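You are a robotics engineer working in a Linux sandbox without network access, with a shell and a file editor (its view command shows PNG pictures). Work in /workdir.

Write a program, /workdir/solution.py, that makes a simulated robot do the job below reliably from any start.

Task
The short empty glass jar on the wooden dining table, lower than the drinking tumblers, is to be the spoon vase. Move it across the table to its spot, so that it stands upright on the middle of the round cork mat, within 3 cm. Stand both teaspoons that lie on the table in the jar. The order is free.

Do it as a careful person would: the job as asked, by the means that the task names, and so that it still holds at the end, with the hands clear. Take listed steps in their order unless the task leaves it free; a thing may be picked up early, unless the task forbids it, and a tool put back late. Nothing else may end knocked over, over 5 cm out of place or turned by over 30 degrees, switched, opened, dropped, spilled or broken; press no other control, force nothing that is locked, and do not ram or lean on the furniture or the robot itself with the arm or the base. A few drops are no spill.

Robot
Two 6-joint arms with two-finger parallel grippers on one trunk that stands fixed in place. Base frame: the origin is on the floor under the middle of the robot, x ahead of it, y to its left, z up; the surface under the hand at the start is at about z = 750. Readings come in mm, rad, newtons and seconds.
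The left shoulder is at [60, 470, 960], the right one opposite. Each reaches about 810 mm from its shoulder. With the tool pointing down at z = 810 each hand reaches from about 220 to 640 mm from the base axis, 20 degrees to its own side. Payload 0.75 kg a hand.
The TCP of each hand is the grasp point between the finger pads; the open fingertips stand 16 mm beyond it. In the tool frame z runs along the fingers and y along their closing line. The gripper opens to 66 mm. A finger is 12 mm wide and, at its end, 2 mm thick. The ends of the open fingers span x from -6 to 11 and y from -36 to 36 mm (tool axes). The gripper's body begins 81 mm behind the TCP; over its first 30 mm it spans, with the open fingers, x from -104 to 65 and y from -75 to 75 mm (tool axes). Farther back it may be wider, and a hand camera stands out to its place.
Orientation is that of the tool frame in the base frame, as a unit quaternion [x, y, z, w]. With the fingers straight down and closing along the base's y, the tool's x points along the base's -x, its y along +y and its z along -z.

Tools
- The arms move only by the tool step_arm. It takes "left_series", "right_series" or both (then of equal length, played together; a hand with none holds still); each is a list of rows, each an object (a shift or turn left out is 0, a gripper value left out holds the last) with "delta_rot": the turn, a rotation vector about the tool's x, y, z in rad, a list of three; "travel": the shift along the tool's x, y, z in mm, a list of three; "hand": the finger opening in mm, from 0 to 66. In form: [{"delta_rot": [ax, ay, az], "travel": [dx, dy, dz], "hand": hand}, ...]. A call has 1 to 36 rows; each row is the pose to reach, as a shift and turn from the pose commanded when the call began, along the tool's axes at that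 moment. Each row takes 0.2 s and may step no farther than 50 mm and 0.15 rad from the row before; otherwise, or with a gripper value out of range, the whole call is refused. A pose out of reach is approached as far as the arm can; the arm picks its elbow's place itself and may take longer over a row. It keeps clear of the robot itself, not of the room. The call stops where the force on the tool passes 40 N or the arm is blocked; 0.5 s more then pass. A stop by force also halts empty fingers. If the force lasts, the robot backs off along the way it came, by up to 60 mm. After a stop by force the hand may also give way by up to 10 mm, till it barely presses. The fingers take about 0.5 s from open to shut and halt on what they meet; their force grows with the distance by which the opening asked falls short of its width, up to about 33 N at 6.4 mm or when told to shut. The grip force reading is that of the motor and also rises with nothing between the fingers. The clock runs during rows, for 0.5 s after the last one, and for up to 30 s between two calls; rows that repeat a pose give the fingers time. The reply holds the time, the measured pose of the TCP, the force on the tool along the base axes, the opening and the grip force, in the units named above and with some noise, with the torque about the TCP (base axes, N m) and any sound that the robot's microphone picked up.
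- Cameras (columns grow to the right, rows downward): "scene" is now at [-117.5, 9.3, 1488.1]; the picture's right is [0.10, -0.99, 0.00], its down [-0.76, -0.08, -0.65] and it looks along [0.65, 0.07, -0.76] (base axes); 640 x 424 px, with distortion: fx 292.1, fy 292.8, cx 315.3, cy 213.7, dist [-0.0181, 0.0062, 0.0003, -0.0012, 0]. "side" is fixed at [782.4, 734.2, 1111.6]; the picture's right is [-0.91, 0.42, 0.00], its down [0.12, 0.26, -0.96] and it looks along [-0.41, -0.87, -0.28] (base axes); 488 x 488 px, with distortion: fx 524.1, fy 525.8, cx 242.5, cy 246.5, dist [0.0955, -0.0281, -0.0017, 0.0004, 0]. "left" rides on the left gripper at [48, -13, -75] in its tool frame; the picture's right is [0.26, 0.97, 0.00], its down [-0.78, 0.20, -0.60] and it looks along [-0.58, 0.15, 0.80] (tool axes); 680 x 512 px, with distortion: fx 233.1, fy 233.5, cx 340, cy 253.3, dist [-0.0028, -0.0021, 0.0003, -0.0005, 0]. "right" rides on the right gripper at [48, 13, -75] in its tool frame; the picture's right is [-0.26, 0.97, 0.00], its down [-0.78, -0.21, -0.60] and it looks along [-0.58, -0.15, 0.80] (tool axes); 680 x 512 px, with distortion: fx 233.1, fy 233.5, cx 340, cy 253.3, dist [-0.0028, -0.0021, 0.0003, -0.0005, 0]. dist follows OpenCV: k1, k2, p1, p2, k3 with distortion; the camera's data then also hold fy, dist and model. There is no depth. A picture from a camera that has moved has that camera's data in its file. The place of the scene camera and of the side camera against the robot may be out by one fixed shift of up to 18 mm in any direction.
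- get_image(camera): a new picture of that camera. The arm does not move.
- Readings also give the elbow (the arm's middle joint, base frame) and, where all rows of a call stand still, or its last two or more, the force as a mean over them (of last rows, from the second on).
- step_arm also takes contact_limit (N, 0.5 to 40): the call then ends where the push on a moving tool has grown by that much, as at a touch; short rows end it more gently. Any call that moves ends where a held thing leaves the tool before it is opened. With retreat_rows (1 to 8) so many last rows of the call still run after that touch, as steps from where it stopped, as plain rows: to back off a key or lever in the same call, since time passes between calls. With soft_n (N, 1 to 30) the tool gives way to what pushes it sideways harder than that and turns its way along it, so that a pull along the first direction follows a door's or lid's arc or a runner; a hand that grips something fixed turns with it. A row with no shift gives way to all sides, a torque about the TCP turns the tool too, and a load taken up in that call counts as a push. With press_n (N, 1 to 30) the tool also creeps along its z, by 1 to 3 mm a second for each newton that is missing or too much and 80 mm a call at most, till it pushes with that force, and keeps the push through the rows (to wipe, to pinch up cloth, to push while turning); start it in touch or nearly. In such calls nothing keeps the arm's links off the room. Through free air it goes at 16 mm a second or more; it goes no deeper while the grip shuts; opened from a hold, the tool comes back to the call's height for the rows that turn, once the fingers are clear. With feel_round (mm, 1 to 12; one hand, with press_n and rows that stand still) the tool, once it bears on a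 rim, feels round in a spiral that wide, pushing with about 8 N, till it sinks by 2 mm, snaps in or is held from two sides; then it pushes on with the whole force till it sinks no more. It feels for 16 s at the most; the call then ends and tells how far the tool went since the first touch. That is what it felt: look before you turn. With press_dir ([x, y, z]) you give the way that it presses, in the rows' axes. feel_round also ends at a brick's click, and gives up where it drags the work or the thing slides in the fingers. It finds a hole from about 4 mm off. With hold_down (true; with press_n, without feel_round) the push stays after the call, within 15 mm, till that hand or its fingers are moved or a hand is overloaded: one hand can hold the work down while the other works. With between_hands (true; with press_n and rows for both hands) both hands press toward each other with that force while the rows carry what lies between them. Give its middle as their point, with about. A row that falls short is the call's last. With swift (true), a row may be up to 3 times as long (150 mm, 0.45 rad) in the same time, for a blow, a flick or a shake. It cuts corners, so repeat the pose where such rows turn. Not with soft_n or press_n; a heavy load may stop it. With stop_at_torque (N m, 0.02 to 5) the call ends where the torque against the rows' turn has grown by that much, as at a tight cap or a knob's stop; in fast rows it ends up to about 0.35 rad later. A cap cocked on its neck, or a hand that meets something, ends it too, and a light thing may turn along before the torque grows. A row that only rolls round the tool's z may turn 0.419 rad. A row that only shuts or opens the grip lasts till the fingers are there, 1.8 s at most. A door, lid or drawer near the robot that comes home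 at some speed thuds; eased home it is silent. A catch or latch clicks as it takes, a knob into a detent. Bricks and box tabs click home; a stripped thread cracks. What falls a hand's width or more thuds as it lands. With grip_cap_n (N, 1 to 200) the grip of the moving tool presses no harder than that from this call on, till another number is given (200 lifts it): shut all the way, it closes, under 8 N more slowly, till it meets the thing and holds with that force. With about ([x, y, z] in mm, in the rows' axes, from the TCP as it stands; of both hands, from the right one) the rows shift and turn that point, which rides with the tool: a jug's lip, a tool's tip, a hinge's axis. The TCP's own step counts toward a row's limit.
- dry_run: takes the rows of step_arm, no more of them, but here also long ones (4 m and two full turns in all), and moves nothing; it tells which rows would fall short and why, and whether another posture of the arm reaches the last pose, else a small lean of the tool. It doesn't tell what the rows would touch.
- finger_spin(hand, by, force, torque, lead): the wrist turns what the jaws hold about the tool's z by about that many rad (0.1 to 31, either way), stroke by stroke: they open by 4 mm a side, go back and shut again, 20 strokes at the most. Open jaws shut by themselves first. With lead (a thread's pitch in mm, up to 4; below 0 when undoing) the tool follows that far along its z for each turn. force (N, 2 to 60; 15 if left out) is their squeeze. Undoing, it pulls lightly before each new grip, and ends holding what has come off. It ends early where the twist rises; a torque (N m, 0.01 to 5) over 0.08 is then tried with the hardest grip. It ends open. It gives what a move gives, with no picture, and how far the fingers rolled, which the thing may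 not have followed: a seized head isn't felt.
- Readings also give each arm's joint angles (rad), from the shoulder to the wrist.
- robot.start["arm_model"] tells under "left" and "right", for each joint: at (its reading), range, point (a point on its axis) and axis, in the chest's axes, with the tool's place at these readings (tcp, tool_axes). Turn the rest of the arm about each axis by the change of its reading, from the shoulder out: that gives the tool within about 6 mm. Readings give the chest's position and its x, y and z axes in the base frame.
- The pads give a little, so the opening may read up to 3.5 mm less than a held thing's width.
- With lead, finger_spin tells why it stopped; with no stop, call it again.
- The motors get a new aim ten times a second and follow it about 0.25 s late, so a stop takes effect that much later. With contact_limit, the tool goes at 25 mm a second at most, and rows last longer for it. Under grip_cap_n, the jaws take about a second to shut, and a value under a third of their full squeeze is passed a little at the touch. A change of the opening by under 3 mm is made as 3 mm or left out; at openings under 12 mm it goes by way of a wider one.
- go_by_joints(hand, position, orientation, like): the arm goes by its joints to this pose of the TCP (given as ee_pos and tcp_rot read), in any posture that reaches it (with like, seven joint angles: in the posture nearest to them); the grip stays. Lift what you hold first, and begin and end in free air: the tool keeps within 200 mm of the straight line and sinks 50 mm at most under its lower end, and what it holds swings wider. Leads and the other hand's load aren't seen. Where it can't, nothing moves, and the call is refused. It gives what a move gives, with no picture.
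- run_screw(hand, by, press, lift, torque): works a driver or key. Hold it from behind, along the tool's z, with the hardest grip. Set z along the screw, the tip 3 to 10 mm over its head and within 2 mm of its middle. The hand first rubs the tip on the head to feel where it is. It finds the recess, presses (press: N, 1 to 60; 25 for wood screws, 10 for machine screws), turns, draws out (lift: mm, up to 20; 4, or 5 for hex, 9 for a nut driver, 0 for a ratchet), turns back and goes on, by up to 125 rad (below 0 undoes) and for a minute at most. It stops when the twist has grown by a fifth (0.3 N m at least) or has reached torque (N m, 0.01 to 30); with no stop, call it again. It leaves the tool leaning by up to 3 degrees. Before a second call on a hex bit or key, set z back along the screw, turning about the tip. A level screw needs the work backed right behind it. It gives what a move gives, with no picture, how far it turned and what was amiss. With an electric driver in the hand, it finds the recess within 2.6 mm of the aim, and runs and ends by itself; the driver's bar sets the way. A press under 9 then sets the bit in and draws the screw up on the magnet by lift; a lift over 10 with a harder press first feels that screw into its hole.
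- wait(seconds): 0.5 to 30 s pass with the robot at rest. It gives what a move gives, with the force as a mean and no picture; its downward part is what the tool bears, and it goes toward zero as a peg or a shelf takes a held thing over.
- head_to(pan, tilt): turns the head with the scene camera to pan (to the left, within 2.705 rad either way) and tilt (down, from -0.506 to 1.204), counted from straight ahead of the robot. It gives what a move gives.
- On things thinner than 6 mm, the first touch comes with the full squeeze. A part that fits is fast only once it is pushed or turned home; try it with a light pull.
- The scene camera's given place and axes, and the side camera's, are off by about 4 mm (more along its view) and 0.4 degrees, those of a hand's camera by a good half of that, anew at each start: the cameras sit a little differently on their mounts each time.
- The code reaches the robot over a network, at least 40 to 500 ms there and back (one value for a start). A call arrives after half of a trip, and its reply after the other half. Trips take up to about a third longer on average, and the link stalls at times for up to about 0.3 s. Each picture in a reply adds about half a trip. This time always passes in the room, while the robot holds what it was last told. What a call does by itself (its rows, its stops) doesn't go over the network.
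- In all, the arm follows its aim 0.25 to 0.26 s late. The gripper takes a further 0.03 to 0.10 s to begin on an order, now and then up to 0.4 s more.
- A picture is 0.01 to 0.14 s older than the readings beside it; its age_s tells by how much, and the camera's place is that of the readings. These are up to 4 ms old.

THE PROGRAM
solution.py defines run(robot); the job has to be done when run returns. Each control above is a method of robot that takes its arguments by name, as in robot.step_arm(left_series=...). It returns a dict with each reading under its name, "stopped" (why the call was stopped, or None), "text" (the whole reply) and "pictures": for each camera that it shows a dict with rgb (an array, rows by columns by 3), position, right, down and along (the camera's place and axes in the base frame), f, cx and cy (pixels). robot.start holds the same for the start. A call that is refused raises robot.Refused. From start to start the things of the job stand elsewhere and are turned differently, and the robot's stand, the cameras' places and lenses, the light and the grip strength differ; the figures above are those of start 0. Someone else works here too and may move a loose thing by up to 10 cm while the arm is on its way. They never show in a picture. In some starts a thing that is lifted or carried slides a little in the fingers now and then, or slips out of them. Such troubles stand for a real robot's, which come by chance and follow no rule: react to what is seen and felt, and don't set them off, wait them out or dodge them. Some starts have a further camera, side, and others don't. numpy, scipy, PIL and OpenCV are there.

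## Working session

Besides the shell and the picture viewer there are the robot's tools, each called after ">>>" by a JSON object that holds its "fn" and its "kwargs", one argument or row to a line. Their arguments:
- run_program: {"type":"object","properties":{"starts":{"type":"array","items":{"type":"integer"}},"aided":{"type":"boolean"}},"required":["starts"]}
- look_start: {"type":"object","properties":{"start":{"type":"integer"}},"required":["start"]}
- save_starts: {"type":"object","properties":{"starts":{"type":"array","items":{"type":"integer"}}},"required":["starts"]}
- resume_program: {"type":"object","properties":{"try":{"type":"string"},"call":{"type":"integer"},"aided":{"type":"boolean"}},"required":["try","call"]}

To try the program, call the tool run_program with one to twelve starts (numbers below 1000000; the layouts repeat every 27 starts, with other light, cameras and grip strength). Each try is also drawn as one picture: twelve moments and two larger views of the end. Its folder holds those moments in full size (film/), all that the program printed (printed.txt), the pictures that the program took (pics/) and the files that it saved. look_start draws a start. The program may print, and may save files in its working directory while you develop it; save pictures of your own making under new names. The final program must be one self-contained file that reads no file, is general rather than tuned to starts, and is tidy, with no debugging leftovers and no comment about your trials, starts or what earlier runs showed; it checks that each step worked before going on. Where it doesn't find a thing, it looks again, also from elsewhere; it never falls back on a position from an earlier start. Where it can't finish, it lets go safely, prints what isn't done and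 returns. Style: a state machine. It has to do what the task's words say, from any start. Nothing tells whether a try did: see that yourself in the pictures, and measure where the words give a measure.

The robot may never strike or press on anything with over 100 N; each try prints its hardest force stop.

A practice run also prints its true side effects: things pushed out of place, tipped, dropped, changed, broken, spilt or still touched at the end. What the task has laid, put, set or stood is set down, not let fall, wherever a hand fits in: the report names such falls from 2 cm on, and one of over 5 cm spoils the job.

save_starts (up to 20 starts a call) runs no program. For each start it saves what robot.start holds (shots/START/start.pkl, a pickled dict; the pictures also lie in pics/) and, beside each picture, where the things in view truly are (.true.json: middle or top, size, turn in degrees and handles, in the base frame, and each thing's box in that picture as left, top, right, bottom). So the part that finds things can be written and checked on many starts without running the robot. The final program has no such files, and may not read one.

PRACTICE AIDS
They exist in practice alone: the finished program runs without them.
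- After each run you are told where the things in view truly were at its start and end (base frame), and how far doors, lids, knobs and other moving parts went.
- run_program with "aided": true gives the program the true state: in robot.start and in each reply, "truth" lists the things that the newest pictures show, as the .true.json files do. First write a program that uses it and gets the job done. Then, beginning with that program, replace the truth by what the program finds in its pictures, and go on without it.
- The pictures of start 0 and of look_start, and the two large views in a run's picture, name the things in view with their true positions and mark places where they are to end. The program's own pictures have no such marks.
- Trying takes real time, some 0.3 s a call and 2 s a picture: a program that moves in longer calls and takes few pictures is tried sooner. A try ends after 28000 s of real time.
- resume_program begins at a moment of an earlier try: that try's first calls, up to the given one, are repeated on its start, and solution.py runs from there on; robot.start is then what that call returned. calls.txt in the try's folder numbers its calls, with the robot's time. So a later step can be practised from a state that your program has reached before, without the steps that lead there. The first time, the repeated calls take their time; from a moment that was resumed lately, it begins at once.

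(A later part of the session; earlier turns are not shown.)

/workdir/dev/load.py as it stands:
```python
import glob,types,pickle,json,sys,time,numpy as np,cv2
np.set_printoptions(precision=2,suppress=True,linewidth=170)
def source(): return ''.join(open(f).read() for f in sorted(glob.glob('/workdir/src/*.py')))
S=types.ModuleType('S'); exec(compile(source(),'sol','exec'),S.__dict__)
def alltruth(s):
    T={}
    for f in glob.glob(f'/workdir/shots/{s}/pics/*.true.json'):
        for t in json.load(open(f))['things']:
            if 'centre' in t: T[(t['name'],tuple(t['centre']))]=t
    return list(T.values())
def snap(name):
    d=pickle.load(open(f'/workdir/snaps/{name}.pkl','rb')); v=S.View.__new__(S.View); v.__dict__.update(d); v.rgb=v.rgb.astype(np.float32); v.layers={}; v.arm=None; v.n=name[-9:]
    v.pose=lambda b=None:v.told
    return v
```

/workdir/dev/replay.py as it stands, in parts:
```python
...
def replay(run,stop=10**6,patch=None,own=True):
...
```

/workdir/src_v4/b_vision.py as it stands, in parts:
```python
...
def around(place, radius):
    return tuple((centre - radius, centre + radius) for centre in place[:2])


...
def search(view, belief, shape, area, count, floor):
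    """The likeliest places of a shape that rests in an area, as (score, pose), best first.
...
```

```bash
cd /workdir && cat dev/lg.sh; grep -v "swing\|mount\|aim_at" runs/020_start76/log.txt | sed -n '/approach_jar/,$p' | cut -c1-190 | head -150
```

```text
#!/bin/bash
# lg.sh run [from-pattern] [exclude]
f=$(ls -d /workdir/runs/*$1*/log.txt | tail -1)
sed -n "/${2:-STATE}/,\$p" $f | grep -vE "${3:-zzzz}" | sed 's/  */ /g; s/\[ /[/g' | cut -c1-${4:-150}
  65.0 #21 STATE approach_jar
  65.0 #21   plan the jar right cost 1.6 [24, 0, 51, 53] [  5 -17 128  21  53 -57]
  72.6 #23     grip right 66.0 66.0 F 0.0
  72.6 #24   search right jar 0.66@393,-340 0.30@519,-221 0.29@521,-263
  72.6 #24   track right jar True q0.88 v1.00  at [ 393.3 -340.   794.1] err [-2.7 -5.   0.1] 
  72.6 #24   plan the jar right cost 1.3 [24, 0, 51, 53] [  5 -17 128  22  53 -57]
  72.6 #24 STATE grip_jar
  74.5 #25     grip right 66.0 66.0 F 0.1
  76.1 #26     move r [ 377 -360  928] miss [-0.1 -0.3 -1.1] rot0.9 lag [-2 -3  7 -3 -4 -3] w66.0
  76.1 #27   search right jar 0.61@392,-340 0.23@419,-312 0.18@364,-358
  76.1 #27   track right jar True q0.85 v1.00  at [ 392.7 -340.   794.1] err [-3.3 -5.   0.1] 
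  78.1 #28     move r [ 389 -347  881] miss [-2.5 -0.7  0.2] rot0.3 lag [-5  5 -5  3  3 -9] w66.0
  78.1 #29   search right jar 0.64@392,-340 0.19@413,-318 0.18@374,-372
  78.1 #29   track right jar True q0.94 v1.00  at [ 392.5 -339.9  794.2] err [-3.5 -4.9  0.2] 
  79.5 #30     move r [ 388 -345  871] miss [ 0.6  0.2 -0.7] rot0.3 lag [ -9   2  -3   3   9 -10] w66.0
  79.5 #31   search right jar 0.69@392,-340 0.20@412,-323 0.16@373,-370
  79.5 #31   track right jar True q0.94 v1.00  at [ 392.4 -340.   794.2] err [-3.6 -5.   0.2] 
  81.4 #32     move r [ 391 -342  859] miss [-0.3 -1.  -1.3] rot0.5 lag [-8 -2 -1  3  6 -6] w66.0
  82.8 #33     move r [ 389 -338  841] miss [ 3.8 -1.4  2.3] rot0.7 lag [  0   0   4 -19   8  19] w66.0
  83.9 #34     move r [ 394 -339  844] miss [-1.4 -0.7 -0.7] rot0.3 lag [  4  30   9 -18   6  15] w66.0
  85.0 #35     move r [ 392 -341  843] miss [ 0.6  1.7 -0.2] rot0.6 lag [  2  28  -2 -21   6  16] w66.0
  86.0 #36     move r [ 394 -337  844] miss [-1.  -2.1 -1.4] rot0.7 lag [-1  4 -2  2  3 -2] w66.0
  87.3 #37     grip right 53.0 55.7 F 13.6
  87.3 #37 STATE carry_jar
  89.7 #38 STOPPED stopped in row 4 (right hand): the held thing left the tool; the commanded pose is now the measured one
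  89.7 #38 SETBACK the right arm stopped in row 4 (right hand): the held thing left the tool; the commanded pose is now the measured one
  89.7 #38 STATE let_go
  92.8 #40     grip right 66.0 66.0 F 0.1
  94.3 #41     move r [ 388 -348  906] miss [-2.1  0.  -2.3] rot0.5 lag [ 6 27  6 -8 -6  8] w66.0
  96.4 #42     move r [ 377 -363  982] miss [-0.1  1.3 -3.1] rot0.4 lag [ 3 22  9  1 -1  1] w66.0
  96.4 #42 STATE survey
 100.9 #44   search scene mat 0.62@386,-36 0.21@376,-44 0.21@376,-44
 100.9 #44   track scene mat True q0.82 v1.00  at [384.3 -35.5 755.8] err [ 0.3 -4.5 -0.2] 
 100.9 #44   search scene jar 0.76@397,-348 0.22@376,-332 0.13@370,-369
 100.9 #44   search scene fallen 0.58@407,-355 0.23@356,-360 0.23@356,-360
 100.9 #44   track scene jar True q0.94 v1.00  at [ 394.7 -346.9  794.1] err [-5.3 -3.9  0.1] 
 100.9 #44   search scene shaker 0.78@537,-213 0.76@538,-275 0.47@569,-289
 100.9 #44   search scene tumbler 0.61@795,-377 0.50@755,-368 0.45@372,-332
 100.9 #44   bystanders [(536, -212, 24), (537, -274, 24), (794, -377, 35)] true [[546.0, -270.0], [546.0, -210.0]]
 100.9 #44 STATE approach_jar
 100.9 #44   plan the jar right cost 1.6 [24, 0, 50, 53] [  4 -17 128  22  53 -57]
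 108.1 #46     grip right 66.0 66.0 F 0.1
 108.1 #47   search right jar 0.68@394,-347 0.31@518,-261 0.28@520,-217
 108.1 #47   search right fallen 0.53@399,-343 0.37@521,-257 0.32@524,-275
 108.1 #47   track right jar True q0.85 v1.00  at [ 394.5 -347.2  794.1] err [-5.5 -4.2  0.1] 
 108.1 #47   plan the jar right cost 1.3 [24, 0, 50, 53] [  4 -17 128  22  53 -57]
 108.1 #47 STATE grip_jar
 110.8 #48     grip right 66.0 66.0 F 0.1
 112.6 #49     move r [ 379 -367  933] miss [-1.5  0.  -5.5] rot1.1 lag [ -3 -10  -2 -11   4   7] w66.0
 112.6 #50   search right jar 0.67@394,-348 0.21@420,-322 0.17@373,-363
 112.6 #50   track right jar True q0.91 v1.00  at [ 394.4 -347.2  794.2] err [-5.6 -4.2  0.2] 
 114.7 #51     move r [ 390 -354  882] miss [-1.3 -0.5 -1.1] rot0.5 lag [ -2 -11  -2  -6  -1   7] w66.0
 114.7 #52   search right jar 0.17@380,-347 0.14@376,-366 0.14@376,-366
 114.7 #52 SETBACK the jar does not show where it was
 114.7 #52 STATE let_go
 117.9 #54     grip right 66.0 66.0 F 0.1
 119.4 #55     move r [ 383 -363  917] miss [-0.1  0.8 -4.2] rot0.4 lag [ 3 17 10 -4  2  6] w66.0
 121.5 #56     move r [ 371 -378  993] miss [-0.5  1.1 -2.9] rot0.6 lag [ 3 20 11 -3 -5  3] w66.0
 121.5 #56 STATE survey
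 125.8 #58   search scene mat 0.62@384,-35 0.22@374,-43 0.22@374,-43
 125.8 #58   track scene mat True q0.85 v1.00  at [382.2 -35.2 755.7] err [-1.8 -4.2 -0.3] 
 125.8 #58   search scene jar 0.22@373,-352 0.16@409,-374 0.14@381,-360
 125.8 #58   search scene fallen 0.15@390,-365 0.13@364,-365 0.13@364,-365
 125.8 #58   search scene jar 0.82@313,-370 0.44@546,-228 0.37@516,-216
 125.8 #58   search scene fallen 0.61@319,-376 0.59@309,-368 0.44@364,-488
 125.8 #58   track scene jar True q1.00 v1.00 MOVED at [ 312.4 -370.2  794. ] err [-6.6 -4.2  0. ] 
 125.8 #58   search scene shaker 0.78@537,-214 0.76@537,-275 0.48@566,-287
 125.8 #58   search scene tumbler 0.61@793,-377 0.55@765,-373 0.47@293,-354
 125.8 #58   bystanders [(536, -214, 24), (536, -274, 24), (793, -377, 35)] true [[546.0, -270.0], [546.0, -210.0]]
 125.8 #58 STATE approach_jar
 125.8 #58   plan the jar right cost 1.9 [24, 0, 52, 53] [ -3 -34 141  22  60 -64]
 139.8 #60     grip right 66.0 66.0 F 0.1
 139.8 #61   search right jar 0.66@312,-370 0.21@284,-311 0.21@338,-346
 139.8 #61   search right fallen 0.49@314,-366 0.48@417,-530 0.39@320,-520
 139.8 #61   track right jar True q0.88 v1.00  at [ 311.6 -370.1  794.1] err [-7.4 -4.1  0.1] 
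 139.8 #61   plan the jar right cost 1.5 [24, 0, 52, 53] [ -3 -35 140  22  61 -64]
 139.8 #61 STATE grip_jar
 142.6 #62     grip right 66.0 66.0 F 0.0
 144.4 #63     move r [ 295 -391  931] miss [ 0.7  0.3 -3.2] rot1.2 lag [ -3 -17  -2  -7   1   6] w66.0
 144.4 #64   search right jar 0.69@311,-371 0.21@338,-347 0.16@290,-400
 144.4 #64   track right jar True q0.85 v1.00  at [ 311.4 -370.1  794.1] err [-7.6 -4.1  0.1] 
 146.5 #65     move r [ 306 -378  882] miss [-0.4  0.2 -1.3] rot0.4 lag [ -5 -22   0  -3   4   6] w66.0
 146.5 #66   search right jar 0.73@311,-371 0.18@291,-402 0.18@291,-402
 146.5 #66   track right jar True q0.94 v1.00  at [ 311.3 -370.2  794.1] err [-7.7 -4.2  0.1] 
 147.9 #67     move r [ 307 -374  871] miss [ 0.6 -1.5 -0.8] rot0.4 lag [  1 -23  -4 -16  11  25] w66.0
 147.9 #68   search right jar 0.75@311,-371 0.18@331,-353 0.16@291,-402
 147.9 #68   track right jar True q0.94 v1.00  at [ 311.2 -370.2  794.1] err [-7.8 -4.2  0.1] 
 149.7 #69     move r [ 310 -372  857] miss [-0.6 -1.   0.9] rot0.4 lag [ -2 -16  -5  -1   9   5] w66.0
 151.2 #70     move r [ 312 -370  844] miss [-0.1 -0.2 -1. ] rot0.6 lag [  6 -22  -4 -28   2  37] w66.0
 152.7 #71     grip right 53.0 55.4 F 13.8
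 152.7 #71 STATE carry_jar
 154.2 #72     move r [ 314 -372  876] miss [-2.1  2.4 -2.9] rot0.6 lag [  0  16   6 -14   2  17] w55.4
 157.8 #73 STOPPED stopped in row 13 (right hand): the held thing left the tool; the commanded pose is now the measured one
 157.8 #73 SETBACK the right arm stopped in row 13 (right hand): the held thing left the tool; the commanded pose is now the measured one
 157.8 #73 STATE let_go
 161.1 #75     grip right 66.0 65.8 F 0.1
 162.5 #76     move r [ 332 -268  915] miss [-1.   0.5 -4.9] rot0.8 lag [ 3 13 11 -6 -3  7] w65.8
 164.6 #77     move r [ 321 -284  994] miss [-0.   1.1 -5.7] rot0.8 lag [ 2 12  9 -1  1  3] w65.8
 164.6 #77 STATE survey
 169.1 #79   search scene mat 0.62@384,-36 0.22@374,-44 0.22@374,-44
 169.1 #79   track scene mat True q0.85 v1.00  at [381.6 -35.6 755.7] err [-2.4 -4.6 -0.3] 
 169.1 #79   search scene jar 0.19@334,-279 0.15@325,-273 0.15@325,-273
 169.1 #79   search scene fallen 0.33@342,-248 0.24@330,-275 0.21@322,-276
 169.1 #79   search scene jar 0.43@532,-223 0.35@835,-399 0.34@510,-215
 169.1 #79   search scene fallen 0.74@312,-350 0.36@308,-236 0.34@278,-238
 169.1 #79   track scene jar-fallen True q0.91 v1.00 MOVED at [ 309.4 -351.8  784. ] err [-7.6 -7.8 -0. ] 
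 169.1 #79   search scene shaker 0.78@536,-214 0.76@536,-275 0.47@566,-289
 169.1 #79   search scene tumbler 0.61@793,-378 0.50@743,-364 0.43@818,-402
 169.1 #79   bystanders [(535, -214, 24), (535, -274, 24), (793, -378, 35)] true [[546.0, -270.0], [546.0, -210.0]]
 169.1 #79 STATE approach_jar
 169.1 #79   plan the jar right cost 4.7 [79, 0, -136, -76] [ 17 -23 144   7  49 148]
 185.8 #81     grip right 66.0 65.8 F 0.0
 185.8 #82   search right jar 0.42@319,-406 0.25@280,-386 0.23@182,-264
 185.8 #82   search right fallen 0.69@311,-348 0.54@313,-346 0.42@373,-516
 185.8 #82 SETBACK the jar does not show where it was
 185.8 #82 STATE let_go
 185.8 #82 STATE survey
 193.6 #84   search scene mat 0.63@382,-35 0.22@374,-43 0.22@374,-43
 193.6 #84   track scene mat True q0.85 v1.00  at [381.6 -35.5 755.7] err [-2.4 -4.5 -0.3] 
 193.6 #84   search scene jar 0.29@319,-343 0.18@310,-365 0.16@287,-375
 193.6 #84   search scene fallen 0.76@311,-350 0.55@299,-362 0.24@277,-366
 193.6 #84   track scene jar-fallen True q0.94 v1.00  at [ 309.5 -351.8  784. ] err [-7.5 -7.8 -0. ] 
 193.6 #84   search scene shaker 0.78@536,-214 0.76@536,-275 0.47@565,-285
 193.6 #84   search scene tumbler 0.62@791,-377 0.53@763,-373 0.44@819,-390
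 193.6 #84   bystanders [(535, -214, 24), (535, -274, 24), (791, -377, 35)] true [[546.0, -270.0], [546.0, -210.0]]
 193.6 #84 STATE approach_jar
 193.6 #84   plan the jar right cost 6.0 [79, 0, -136, -76] [ 17 -23 144   7  49 148]
 204.0 #86     grip right 66.0 65.8 F 0.0
 204.0 #87   search right jar 0.48@277,-351 0.30@331,-397 0.23@182,-261
 204.0 #87   search right fallen 0.69@311,-348 0.52@313,-346 0.43@373,-516
 204.0 #87 SETBACK the jar does not show where it was
 204.0 #87 STATE let_go
 204.0 #87 STATE survey
 211.8 #89   search scene mat 0.63@384,-35 0.21@374,-43 0.21@374,-43
 211.8 #89   track scene mat True q0.88 v1.00  at [381.7 -35.5 755.7] err [-2.3 -4.5 -0.3] 
 211.8 #89   search scene jar 0.29@317,-342 0.20@310,-365 0.14@287,-377
 211.8 #89   search scene fallen 0.75@311,-350 0.54@299,-362 0.24@287,-362
 211.8 #89   track scene jar-fallen True q0.91 v1.00  at [ 309.5 -352.   784. ] err [-7.5 -8.  -0. ] 
 211.8 #89   search scene shaker 0.78@536,-214 0.76@536,-275 0.48@566,-289
 211.8 #89   search scene tumbler 0.61@793,-378 0.53@763,-373 0.44@818,-389
 211.8 #89   bystanders [(535, -214, 24), (535, -274, 24), (793, -378, 35)] true [[546.0, -270.0], [546.0, -210.0]]
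 211.8 #89 STATE approach_jar
 211.8 #89   plan the jar right cost 6.8 [79, 0, -136, -76] [ 17 -23 144   7  49 148]
 222.2 #91     grip right 66.0 65.8 F 0.0
 222.2 #92   search right jar 0.42@282,-348 0.31@331,-397 0.22@182,-262
 222.2 #92   search right fallen 0.68@312,-348 0.52@313,-346 0.44@374,-516
 222.2 #92   track right jar-fallen True q0.88 v1.00  at [ 308.8 -351.3  784. ] err [-8.2 -7.3  0. ] 
 222.2 #92   plan the jar right cost 6.4 [79, 0, -137, -77] [ 18 -23 144   7  49 151]
 222.2 #92 STATE grip_jar
 225.7 #93     grip right 66.0 65.8 F 0.0
```

```bash
cd /workdir && for s in 64 79; do echo == $s; grep "bars\|STATE\|SETBACK\|held" runs/020_start$s/log.txt | cut -c1-260 | sed -n '/approach_spoon/,$p'; done; for s in 69 72 78; do echo == $s; grep -B14 -A3 SETBACK runs/020_start$s/log.txt | grep -v swing| cut -c1-200; done
```

```text
== 64
 208.0 #111 STATE approach_spoon
 219.2 #114 STATE grip_spoon
 236.2 #128 STATE carry_spoon
 245.5 #130 STATE stand_spoon
 253.6 #135   held 0.89 [-1.5  0.   0. ] at [ 435.6 -105.5  947.5] err [1.6 2.5 1.5] tip [ -3.9   4.1 114.8]
 263.3 #140 STATE count_spoons
 285.1 #148   bars 1.00 0.92 1.00 [ 35. -24. 130.] 0.06 0.19 0.46 [-34. -16. 136.] 0.37 0.00 0.00 [ 12. -29. 139.] true [[432.0, -108.0, 829.0], [571.0, -369.0, 753.0]]
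 285.1 #148 STATE survey
 285.1 #149 STATE approach_spoon
 294.4 #152 STATE grip_spoon
 314.6 #169 STATE carry_spoon
 322.3 #171 STATE stand_spoon
 332.0 #177   held 0.63 [-4.5 -1.5  0. ] at [ 432.5 -103.3  948.1] err [0.5 1.7 2.1] tip [  1.   -3.2 114.2]
 335.6 #182   held 0.79 [0. 0. 0.] at [430.4 -99.8 952.7] err [0.4 0.2 1.7] tip [ -6.8   2.2 119.4]
 345.4 #187 STATE count_spoons
 363.8 #195   bars 1.00 0.92 1.00 [ 38. -12. 127.] 0.00 0.00 0.80 [-35.  18. 133.] 0.00 0.00 0.33 [-35. -14. 135.] true [[437.0, -103.0, 830.0], [430.0, -105.0, 831.0]]
 363.8 #195 STATE survey
 428.5 #214 SETBACK no spoon is to be seen
 428.5 #214 STATE let_go
 428.5 #214 STATE survey
 428.5 #215 STATE count_spoons
 452.0 #222   bars 1.00 0.99 1.00 [ 36. -13. 130.] 0.18 0.16 0.64 [-36. -10. 135.] 0.01 0.03 0.77 [-32.  19. 135.] true [[437.0, -103.0, 830.0], [430.0, -105.0, 831.0]]
 452.0 #222 STATE survey
 516.2 #241 SETBACK no spoon is to be seen
 516.2 #241 STATE let_go
 516.2 #241 STATE survey
 516.2 #242 STATE count_spoons
 540.0 #249   bars 1.00 0.92 0.97 [ 37. -14. 127.] 0.00 0.00 0.79 [-35.  18. 133.] 0.19 0.00 0.10 [ 34.  16. 137.] true [[437.0, -103.0, 830.0], [430.0, -105.0, 831.0]]
 540.0 #249 STATE survey
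 605.1 #268 SETBACK no spoon is to be seen
 605.1 #268 STATE let_go
 605.1 #268 STATE survey
 605.1 #269 STATE count_spoons
 628.8 #276   bars 1.00 0.95 1.00 [ 37. -13. 130.] 0.17 0.16 0.63 [-36. -10. 135.] 0.05 0.01 0.48 [-28.  25. 135.] true [[437.0, -103.0, 830.0], [430.0, -105.0, 831.0]]
 628.8 #276 STATE survey
 693.2 #295 SETBACK no spoon is to be seen
 693.2 #295 STATE let_go
 693.2 #295 STATE survey
 693.2 #296 STATE count_spoons
 716.5 #303   bars 1.00 0.99 1.00 [ 38. -12. 127.] 0.00 0.09 0.77 [-32.  19. 135.] 0.00 0.00 0.30 [-35. -14. 135.] true [[437.0, -103.0, 830.0], [430.0, -105.0, 831.0]]
 716.5 #303 STATE survey
 780.5 #322 SETBACK no spoon is to be seen
 780.5 #322 STATE let_go
== 79
 118.9 #51 STATE approach_spoon
 130.7 #54 STATE grip_spoon
 146.1 #66 STATE carry_spoon
 154.4 #68 STATE stand_spoon
 162.6 #73   held 0.76 [0. 0. 0.] at [454.1 -58.  947.2] err [ 0.1 -2.  -0.8] tip [ -6.2   5.  114.7]
 172.3 #78 STATE count_spoons
 193.8 #86   bars 1.00 0.96 1.00 [ 32. -20. 132.] 0.13 0.14 0.31 [ -8.  41. 129.] 0.16 0.30 0.00 [-40.   1. 131.] true [[455.0, -55.0, 828.0], [370.0, -208.0, 753.0]]
 193.8 #86 STATE survey
 193.8 #87 STATE approach_spoon
 205.2 #90 STATE grip_spoon
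 222.9 #103 STATE carry_spoon
 235.1 #106 STATE stand_spoon
 243.4 #111   held 0.54 [1.5 0.  0. ] at [447.6 -53.5 948.8] err [-1.4 -2.5  1.8] tip [-11.9  -3.2 115.8]
 253.1 #116 STATE count_spoons
 274.1 #124   bars 0.85 0.95 0.92 [ 27.  15. 139.] 0.22 0.51 0.56 [ 32. -19. 137.] 0.01 0.45 0.32 [-38. -22. 122.] true [[461.0, -49.0, 831.0], [455.0, -47.0, 829.0]]
 274.1 #124 STATE survey
 339.1 #143 SETBACK no spoon is to be seen
 339.1 #143 STATE let_go
 339.1 #143 STATE survey
 339.1 #144 STATE count_spoons
 363.3 #151   bars 0.99 1.00 0.95 [ 34.  17. 132.] 0.55 0.50 0.57 [ 34. -15. 138.] 0.07 0.24 0.32 [-24.  29. 135.] true [[461.0, -49.0, 831.0], [455.0, -47.0, 829.0]]
 363.3 #151 STATE survey
== 69
  66.4 #21 STATE approach_jar
  66.4 #21   plan the jar right cost 1.4 [31, 0, 54, 49] [ 11  13  97  30  49 -52]
  74.7 #23     grip right 66.0 65.9 F 0.1
  74.7 #24   search right jar 0.66@567,-243 0.23@495,-264 0.22@502,-235
  74.7 #24   track right jar True q0.85 v1.00  at [ 566.2 -242.9  794. ] err [-3.8 -3.9  0. ] 
  74.7 #24   plan the jar right cost 1.0 [31, 0, 54, 49] [ 11  13  97  30  49 -52]
  74.7 #24 STATE grip_jar
  76.9 #25     grip right 66.0 65.9 F 0.1
  78.7 #26     move r [ 546 -269  923] miss [ 0.5 -1.   0.4] rot0.3 lag [ 0  3 15 -8  1  2] w65.9
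  78.7 #27   search right jar 0.70@566,-243 0.20@539,-266 0.20@539,-266
  78.7 #27   track right jar True q0.94 v1.00  at [ 566.2 -242.8  794.1] err [-3.8 -3.8  0.1] 
  81.0 #28     move r [ 559 -253  879] miss [-0.3 -0.4  0.1] rot0.4 lag [ -2   6  11 -11   8  14] w65.9
  81.0 #29   search right jar 0.18@541,-221 0.15@538,-269 0.15@538,-269
  81.0 #29 SETBACK the jar does not show where it was
  81.0 #29 STATE let_go
  84.6 #31     grip right 66.0 65.9 F 0.1
  86.2 #32     move r [ 552 -264  909] miss [0.4 0.7 1.1] rot0.5 lag [ 3 43  0 -3 -1 -4] w65.9
== 72
 170.0 #76     grip left 26.0 26.5 F 0.0
 171.2 #77     move l [457  70 911] miss [-0.9  0.7  0.5] rot0.4 lag [ 2 42 -6 -3 10 -4] w26.5
 173.1 #78     move l [437 110 953] miss [ 0.9 -0.1 -0.4] rot0.3 lag [ 3 39 -5 -4  0  3] w26.5
 173.1 #78 STATE count_spoons
 173.1 #78   plan a place to look from left cost 1.6 [-46, 40] [ 44  -7 112   7  35   2]
 178.6 #80     grip left 66.0 65.9 F 0.1
 178.6 #80   plan a place to look from right cost 1.4 [62, 50] [ 41   1 114  43  24 -57]
 180.2 #82   search left jar 0.69@466,48 0.27@491,26 0.19@434,78
 180.2 #82   track left jar True q0.85 v1.00  at [467.6  46.1 806.1] err [0.6 5.1 0.1] 
 185.5 #84   search right jar 0.55@465,42 0.26@484,66 0.18@431,61
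 185.5 #84   track right jar False q0.59 v1.00  at [467.6  46.1 806.1] err [0.6 5.1 0.1] 
 185.5 #84 SETBACK the jar does not show where it was
 185.5 #84 STATE let_go
 185.5 #84 STATE survey
== 78
  66.8 #21 STATE approach_jar
  66.8 #21   plan the jar right cost 1.1 [24, 0, 19, 47] [ 18   5 104   0  48  -1]
  74.5 #23     grip right 66.0 66.1 F 0.0
  74.5 #24   search right jar 0.59@545,-303 0.35@666,-200 0.27@624,-213
  74.5 #24   track right jar True q0.79 v1.00  at [ 544.5 -305.2  794.1] err [1.5 4.8 0.1] 
  74.5 #24   plan the jar right cost 0.8 [24, 0, 19, 47] [ 18   6 104   0  48  -1]
  74.5 #24 STATE grip_jar
  76.7 #25     grip right 66.0 66.1 F 0.1
  78.5 #26     move r [ 519 -313  927] miss [ 0.8 -1.   0.7] rot0.4 lag [-3  2 16  1  8 -5] w66.1
  78.5 #27   search right jar 0.56@544,-306 0.19@569,-292 0.11@513,-279
  78.5 #27   track right jar True q0.88 v1.00  at [ 545.  -304.9  794.2] err [2.  5.1 0.2] 
  80.9 #28     move r [ 537 -307  882] miss [-0.8 -1.  -1.3] rot0.2 lag [-1  2 12  2 10 -4] w66.1
  80.9 #29   search right jar 0.15@569,-277 0.12@515,-281 0.10@576,-324
  80.9 #29 SETBACK the jar does not show where it was
  80.9 #29 STATE let_go
  84.7 #31     grip right 66.0 66.1 F 0.0
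  86.3 #32     move r [ 528 -310  912] miss [0.3 0.2 0.5] rot0.2 lag [ 0 39  3 -2 -3 -2] w66.1
```

```bash
cd /workdir; grep -v "swing\|mount\|aim_at" runs/020_start76/log.txt | sed -n '/222.2 #92 STATE/,$p' | cut -c1-170 | head -50; cat dev/replay.py
```

```text
 222.2 #92 STATE grip_jar
 225.7 #93     grip right 66.0 65.8 F 0.0
 227.2 #94     move r [ 273 -386  884] miss [-4.1 -2.9 -5.1] rot1.4 lag [ 2 -8 -6 12  0 -6] w65.8
 227.2 #95   search right fallen 0.68@309,-351 0.66@310,-350 0.39@309,-350
 227.2 #95 SETBACK the jar does not show where it was
 227.2 #95 STATE let_go
 230.6 #97     grip right 66.0 65.8 F 0.0
 232.1 #98     move r [ 267 -390  919] miss [ 1.3  0.4 -2.7] rot0.8 lag [ 9  3 17  1 -1 12] w65.8
 234.2 #99     move r [ 262 -397  998] miss [-1.7  1.1 -3. ] rot1.5 lag [ -2  10  17   8 -11   1] w65.8
 234.2 #99 STATE survey
 240.8 #101   search scene mat 0.63@384,-35 0.22@374,-43 0.22@374,-43
 240.8 #101   track scene mat True q0.85 v1.00  at [381.9 -35.2 755.7] err [-2.1 -4.2 -0.3] 
 240.8 #101   search scene jar 0.29@318,-342 0.18@310,-364 0.16@282,-377
 240.8 #101   search scene fallen 0.74@311,-349 0.54@299,-359 0.24@289,-363
 240.8 #101   track scene jar-fallen True q0.91 v1.00  at [ 308.8 -351.4  784. ] err [-8.2 -7.4  0. ] 
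 240.8 #101   search scene shaker 0.78@536,-214 0.75@536,-275 0.48@560,-286
 240.8 #101   search scene tumbler 0.63@792,-378 0.52@743,-364 0.46@811,-398
 240.8 #101   bystanders [(535, -214, 24), (535, -274, 24), (792, -378, 35)] true [[546.0, -270.0], [546.0, -210.0]]
 240.8 #101 STATE approach_jar
 240.8 #101   plan the jar right cost 5.4 [79, 0, -137, -77] [ 18 -23 144   6  49 151]
 250.6 #103     grip right 66.0 65.8 F 0.1
 250.6 #104   search right jar 0.38@322,-400 0.28@319,-353 0.25@297,-327
 250.6 #104   search right fallen 0.65@311,-349 0.49@423,-515 0.44@312,-346
 250.6 #104   track right jar-fallen True q0.88 v1.00  at [ 308.7 -351.1  784.1] err [-8.3 -7.1  0.1] 
 250.6 #104   plan the jar right cost 4.9 [79, 0, -137, -77] [ 18 -23 144   7  49 151]
 250.6 #104 STATE grip_jar
 253.8 #105     grip right 66.0 65.8 F 0.0
 255.2 #106     move r [ 271 -386  886] miss [-2.  -2.7 -6.6] rot1.8 lag [  3 -22  -1   6   6   1] w65.8
 255.2 #107   search right fallen 0.64@309,-350 0.61@308,-352 0.21@290,-380
 255.2 #107 SETBACK the jar does not show where it was
 255.2 #107 STATE let_go
 258.6 #109     grip right 66.0 65.8 F 0.1
 260.1 #110     move r [ 266 -389  920] miss [-0.1 -0.9 -2.7] rot0.9 lag [ 4  7 15 11 -7 -3] w65.8
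 262.2 #111     move r [ 258 -395  999] miss [ 1.1 -0.1 -3. ] rot1.1 lag [10  2 18  4 -9 11] w65.8
 262.2 #111 cpu 39.784341542
from load import *
class Stop(BaseException): pass
class Fake:
    class Refused(Exception): pass
    def __init__(s,start,L,stop): s.start=start; s.L=L; s.i=0; s.stop=stop
    def __getattr__(s,n):
        def f(**k):
            if s.i>=min(s.stop,len(s.L)) or s.L[s.i][0]!=n: raise Stop
            r=s.L[s.i][2]; s.i+=1
            if isinstance(r,str): raise s.Refused(r)
            return r
        return f
def replay(run,stop=10**6,patch=None,own=True):
    import os; d=glob.glob(f"/workdir/runs/*{run}*")[0]; os.getcwd=lambda:d
    """returns module, job, views{call:view}, marks{call:[(pixels,colour)]}"""
    M=types.ModuleType('M'); exec(compile(open(glob.glob(f'/workdir/runs/*{run}*/solution.py')[0]).read() if own else source()+open('/workdir/dev/wrap.py').read(),'sol','exec'),M.__dict__)
    if patch: patch(M)
    start,L=pickle.load(open(glob.glob(f'/workdir/runs/*{run}*/log.pkl')[0],'rb')); views={}; marks={}; jobs=[]
    def seen(r,v,*a,**k): v.n=len(M._L); views[v.n]=v; v.belief0=M.copy.deepcopy(jobs[0].belief); v.truth=dict(M._TRUTH); v.things={t.name:M.copy.copy(t) for t in (jobs[0].mat,jobs[0].jar,jobs[0].spoon)}
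    M._wrap(M.View,'__init__',seen); M._wrap(M.Job,'__init__',before=lambda j,r:jobs.append(j))
    def matched(r,m,v,shape,first,rel,*a,**k):
        marks.setdefault(v.n,[]).append((v.trace(shape,rel(m.belief)[None])[1][0],(0,255,0) if m.good() else (0,0,255)))
    M._wrap(M.Match,'__init__',matched)
    def searched(r,v,b,shape,*a):
        if r: marks.setdefault(v.n,[]).append((v.trace(shape,(M.invert(v.pose(b))@r[0][1])[None])[1][0],(255,255,0)))
    M._wrap(None,'search',searched)
    try: M.run(Fake(start,L,stop),save=False)
    except Stop: pass
    return M,jobs[0],views,marks
def draw(v,marks,z=1,crop=None):
    im=cv2.resize((v.rgb[...,::-1]*(.6+.4*v.free[...,None])).astype(np.uint8),None,fx=z,fy=z,interpolation=cv2.INTER_CUBIC)
    for px,c in marks:
        for a in px: cv2.circle(im,tuple(np.clip((a+.5)*z,-99,5000).astype(int).tolist()),1,c,-1)
    if crop: x,y,w,h=[int(c*z) for c in crop]; im=im[y:y+h,x:x+w].copy()
    cv2.putText(im,f'{v.n} {v.name}',(4,14),0,.5,(0,255,255)); return im
def sheet(ims,cols=2,path='/workdir/v/a.jpg'):
    h=max(i.shape[0] for i in ims); w=max(i.shape[1] for i in ims)
    ims=[np.pad(i,((0,h-i.shape[0]),(0,w-i.shape[1]),(0,0))) for i in ims]; cols=min(cols,len(ims))
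    while len(ims)%cols: ims.append(ims[0]*0)
    cv2.imwrite(path,np.vstack([np.hstack(ims[i:i+cols]) for i in range(0,len(ims),cols)]),[1,88])
if __name__=='__main__':
    ns=[int(a) for a in sys.argv[2].split(',')]
    M,j,V,K=replay(sys.argv[1],max(ns))
    crop=eval(sys.argv[4]) if len(sys.argv)>4 else None
    print('\n'.join(l[:190] for l in M._OUT if int(l.split('#')[1].split()[0]) in ns))
    sheet([draw(V[n],K.get(n,[]),float(sys.argv[3]) if len(sys.argv)>3 else 1,crop) for n in ns],int(sys.argv[5]) if len(sys.argv)>5 else 2)
```

View /workdir/runs/020_start76/film.png

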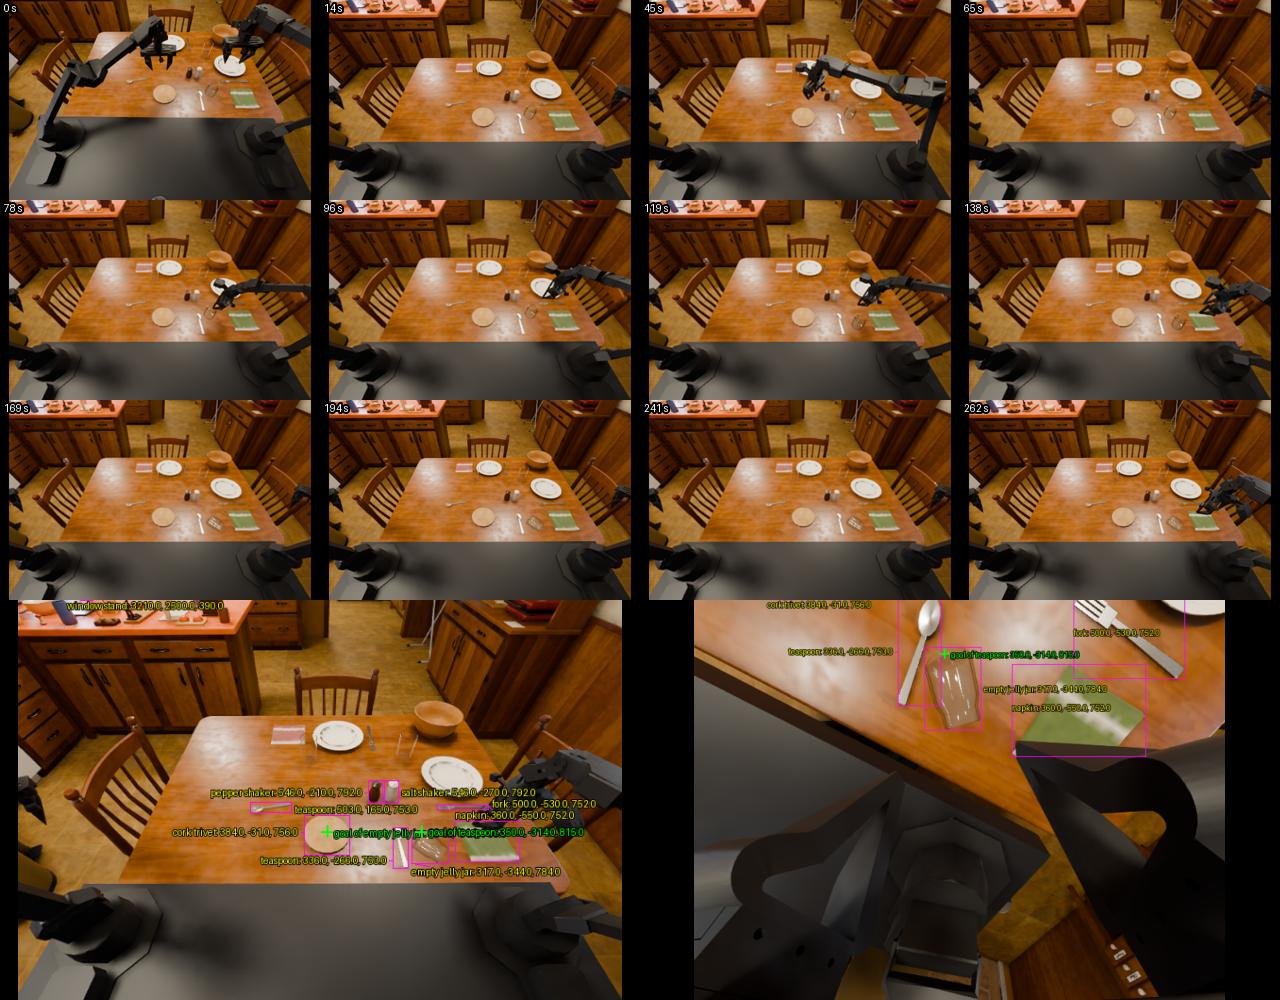

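```bash
cd /workdir && cat > dev/t_rival.py <<'E'
from replay import *
M,j,V,K=replay('020_start76',96)
for n in (82,87,92,95):
    v=V[n]; b=v.belief0
    f=M.search(v,b,M.FALLEN_JAR,M.around(np.array([311,-349]),25),1,M.bare_table)[0]
    print(n,'fallen %.2f'%f[0],[ '%.2f'%M.search(v,b,r,M.around(f[1][:,3],20),1,M.bare_table)[0][0] for r in (M.SHAKER,M.TUMBLER)])
E
timeout 500 python3 dev/t_rival.py; for f in runs/*/log.txt; do awk -v f=$f '/STATE/{st=$NF} /left the tool/&&/STOPPED/{print f, st, $1, $6, $7; p=3} p>0&&/move|track scene jar/{print "      ", $0; p--}' $f | cut -c1-150; done | grep -A3 "_jar" | grep -v "^--" | head -90
```

```text
Setback: the right arm stopped in row 4 (right hand): the held thing left the tool; the commanded pose is now the measured one.
Setback: the jar does not show where it was.
Setback: the right arm stopped in row 13 (right hand): the held thing left the tool; the commanded pose is now the measured one.
Setback: the jar does not show where it was.
Setback: the jar does not show where it was.
Setback: the jar does not show where it was.
82 fallen 0.68 ['0.28', '0.75']
87 fallen 0.65 ['0.37', '0.79']
92 fallen 0.70 ['0.30', '0.73']
95 fallen 0.65 ['0.31', '0.76']
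runs/013_start34/log.txt carry_jar 130.8 row 11
        135.2 #61     move r [ 486 -219  917] miss [-2.2  0.5 -7.8] rot1.4 lag [ -8  21  -1 -19 -12  18] w65.8
        137.0 #62     move r [ 452 -222  987] miss [ 1.6 -0.3 -6.3] rot0.7 lag [ -5  20   0 -16  -9  13] w65.8
runs/013_start35/log.txt grip_spoon 163.2 row 6
runs/013_start37/log.txt carry_jar 90.4 row 9
         95.3 #39     move r [ 435 -272  915] miss [-0.4 -0.  -5.5] rot0.5 lag [ 4 22  9 -2  2  5] w65.8
         97.4 #40     move r [ 421 -286  993] miss [ 0.6  1.3 -5.4] rot0.7 lag [-1 19 14 10 -1 -8] w65.8
        163.0 #61   track scene jar False q0.47 v1.00  at [ 441.6 -265.2  794. ] err [ 59.6 -11.2  10. ] 
runs/013_start38/log.txt carry_jar 85.6 row 1
         90.3 #39     move r [ 609 -350  914] miss [ -1.8   0.5 -11.9] rot1.0 lag [ 3 25 -7 -4  3  1] w65.8
         92.2 #40     move r [ 589 -361  997] miss [  0.3   0.9 -11.4] rot1.4 lag [ 4 21 13 -4 -7  1] w65.8
        128.9 #53     move r [ 589 -356  924] miss [-0.9  0.6 -0.3] rot0.6 lag [ -1 -18  16  -9  -2   5] w65.8
runs/017_start51/log.txt carry_jar 191.0 row 4
        195.6 #107     move r [ 539 -315  914] miss [-0.9 -1.3 -9.4] rot0.9 lag [ 3 23 -5 -7  2 12] w65.9
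        197.6 #108     move r [ 521 -319  995] miss [-0.1 -1.5 -7.8] rot1.1 lag [  7  24  11 -13  -7  17] w65.9
        201.9 #110   track scene jar True q0.91 v1.00  at [ 547.1 -310.7  794. ] err [6.1 5.3 0. ] 
runs/017_start52/log.txt stand_jar 196.4 row 5
        201.2 #100     move r [ 440 -366  856] miss [-1.8 -1.7 -4. ] rot0.8 lag [-3 25  7 -1 -4  1] w65.8
        203.2 #101     move r [ 425 -348  932] miss [ 0.4 -2.5 -5.2] rot0.9 lag [ 1 19 10  0 -4 -1] w65.8
        396.2 #152     move r [ 413 -295  880] miss [-1.4 -0.7 -4.3] rot0.8 lag [-2 28 -9 -9  3 -5] w65.8
runs/019_start44/log.txt stand_jar 89.8 row 3
         94.7 #41     move r [ 539 -335  893] miss [-0.3 -0.3 -8.2] rot1.2 lag [ -4  19  19  -4 -10   3] w66.0
         96.6 #42     move r [ 523 -305  967] miss [ 1.7 -3.2 -9.1] rot1.1 lag [ 2 23 17 -3 -7  3] w66.0
        101.8 #44   track scene jar True q0.85 v1.00  at [ 548.3 -350.9  794. ] err [-2.7  1.1  0. ] 
runs/020_start64/log.txt carry_jar 90.2 row 14
         94.5 #44     move r [ 436 -266  912] miss [-2.2  1.3 -5.6] rot1.1 lag [ -1  21  15   5 -12  -8] w66.0
         96.6 #45     move r [ 422 -280  992] miss [ 1.7  0.8 -6.6] rot0.5 lag [ 1 17 14  8 -3 -8] w66.0
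        100.8 #47   track scene jar True q0.97 v1.00 MOVED at [ 437.8 -295.5  794. ] err [2.8 0.5 0. ] 
runs/020_start64/log.txt carry_jar 131.8 row 7
        136.2 #67     move r [ 432 -239  919] miss [-1.2  1.9 -5.2] rot0.7 lag [-2 22 13  3 -3 -3] w65.8
        138.2 #68     move r [ 420 -255  998] miss [ 0.   1.  -5.9] rot0.8 lag [ 2 20 13  1 -4 -1] w65.8
        142.6 #70   track scene jar True q1.00 v1.00 MOVED at [ 441.5 -258.7  794. ] err [3.5 0.3 0. ] 
runs/020_start76/log.txt carry_jar 89.7 row 4
         94.3 #41     move r [ 388 -348  906] miss [-2.1  0.  -2.3] rot0.5 lag [ 6 27  6 -8 -6  8] w66.0
         96.4 #42     move r [ 377 -363  982] miss [-0.1  1.3 -3.1] rot0.4 lag [ 3 22  9  1 -1  1] w66.0
        100.9 #44   track scene jar True q0.94 v1.00  at [ 394.7 -346.9  794.1] err [-5.3 -3.9  0.1] 
runs/020_start76/log.txt carry_jar 157.8 row 13
        162.5 #76     move r [ 332 -268  915] miss [-1.   0.5 -4.9] rot0.8 lag [ 3 13 11 -6 -3  7] w65.8
        164.6 #77     move r [ 321 -284  994] miss [-0.   1.1 -5.7] rot0.8 lag [ 2 12  9 -1  1  3] w65.8
        169.1 #79   track scene jar-fallen True q0.91 v1.00 MOVED at [ 309.4 -351.8  784. ] err [-7.6 -7.8 -0. ] 
```

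```bash
cd /workdir && grep -E "plan the jar's|STOPPED|STATE (carry|stand)" runs/020_start64/log.txt | cut -c1-150; grep -hE "plan the jar's" runs/020_start*/log.txt | cut -c1-110
```

```text
  84.7 #39 STATE carry_jar
  90.2 #41 STOPPED stopped in row 14 (right hand): the held thing left the tool; the commanded pose is now the measured one
 127.9 #62 STATE carry_jar
 131.8 #64 STOPPED stopped in row 7 (right hand): the held thing left the tool; the commanded pose is now the measured one
 166.9 #88 STATE carry_jar
 236.2 #128 STATE carry_spoon
 236.2 #128   plan the jar's mouth left cost 2.4 [-33, 12] [ 67  29  65 -49  40  60]
 245.5 #130 STATE stand_spoon
 314.6 #169 STATE carry_spoon
 314.6 #169   plan the jar's mouth right cost 3.8 [3, 8] [ 66   7  94 -59  63  81]
 322.3 #171 STATE stand_spoon
 149.9 #71   plan the jar's mouth left cost 1.6 [-52, 12] [ 33   1 117 -57 -26  48]
 221.3 #106   plan the jar's mouth right cost 4.7 [36, 8] [ 64  32  73  75 -26 -71]
 236.2 #128   plan the jar's mouth left cost 2.4 [-33, 12] [ 67  29  65 -49  40  60]
 314.6 #169   plan the jar's mouth right cost 3.8 [3, 8] [ 66   7  94 -59  63  81]
 189.9 #80   plan the jar's mouth right cost 1.6 [60, 12] [ 41  17  97 -48 -25  50]
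 271.5 #117   plan the jar's mouth left cost 3.6 [-29, 8] [ 57  14 101  62 -31 -56]
 146.5 #69   plan the jar's mouth left cost 1.6 [-61, 12] [ 42   4 113 -57 -27  47]
 217.1 #103   plan the jar's mouth right cost 4.9 [24, 8] [ 70  21  94  72 -50 -62]
 139.2 #67   plan the jar's mouth left cost 1.5 [-35, 12] [ 55  26  86  44 -27 -43]
 210.8 #103   plan the jar's mouth right cost 4.2 [19, 8] [ 56  19  95  74 -39 -61]
 146.0 #66   plan the jar's mouth left cost 1.6 [-64, 12] [ 33   9 106 -62 -30  62]
 247.9 #109   plan the jar's mouth right cost 5.1 [10, 8] [ 69  33  63 -70  61  82]
 155.2 #69   plan the jar's mouth right cost 1.9 [59, 12] [ 41   2 115 -60 -23  48]
 239.3 #106   plan the jar's mouth left cost 4.9 [-25, 8] [ 71  24  84  87 -45 -80]
 145.5 #65   plan the jar's mouth right cost 1.2 [55, 12] [ 44  -6 128 -23 -28  23]
 225.6 #103   plan the jar's mouth left cost 5.2 [-17, 8] [ 76  30  66 -65  59  79]
 191.6 #82   plan the jar's mouth left cost 1.5 [-40, 12] [ 58  19  98  44 -29 -39]
 278.4 #123   plan the jar's mouth right cost 4.2 [29, 8] [ 58   7 109  69 -30 -61]
 146.1 #66   plan the jar's mouth left cost 2.2 [-35, 12] [ 63  20  90  75 -25 -77]
 222.9 #103   plan the jar's mouth right cost 4.8 [17, 8] [ 67  12 108  67 -54 -58]
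 141.8 #68   plan the jar's mouth right cost 1.0 [47, 12] [ 57  -4 129  24 -34 -20]
 214.5 #106   plan the jar's mouth left cost 3.6 [-41, 8] [ 70  12 106  60 -34 -50]
```

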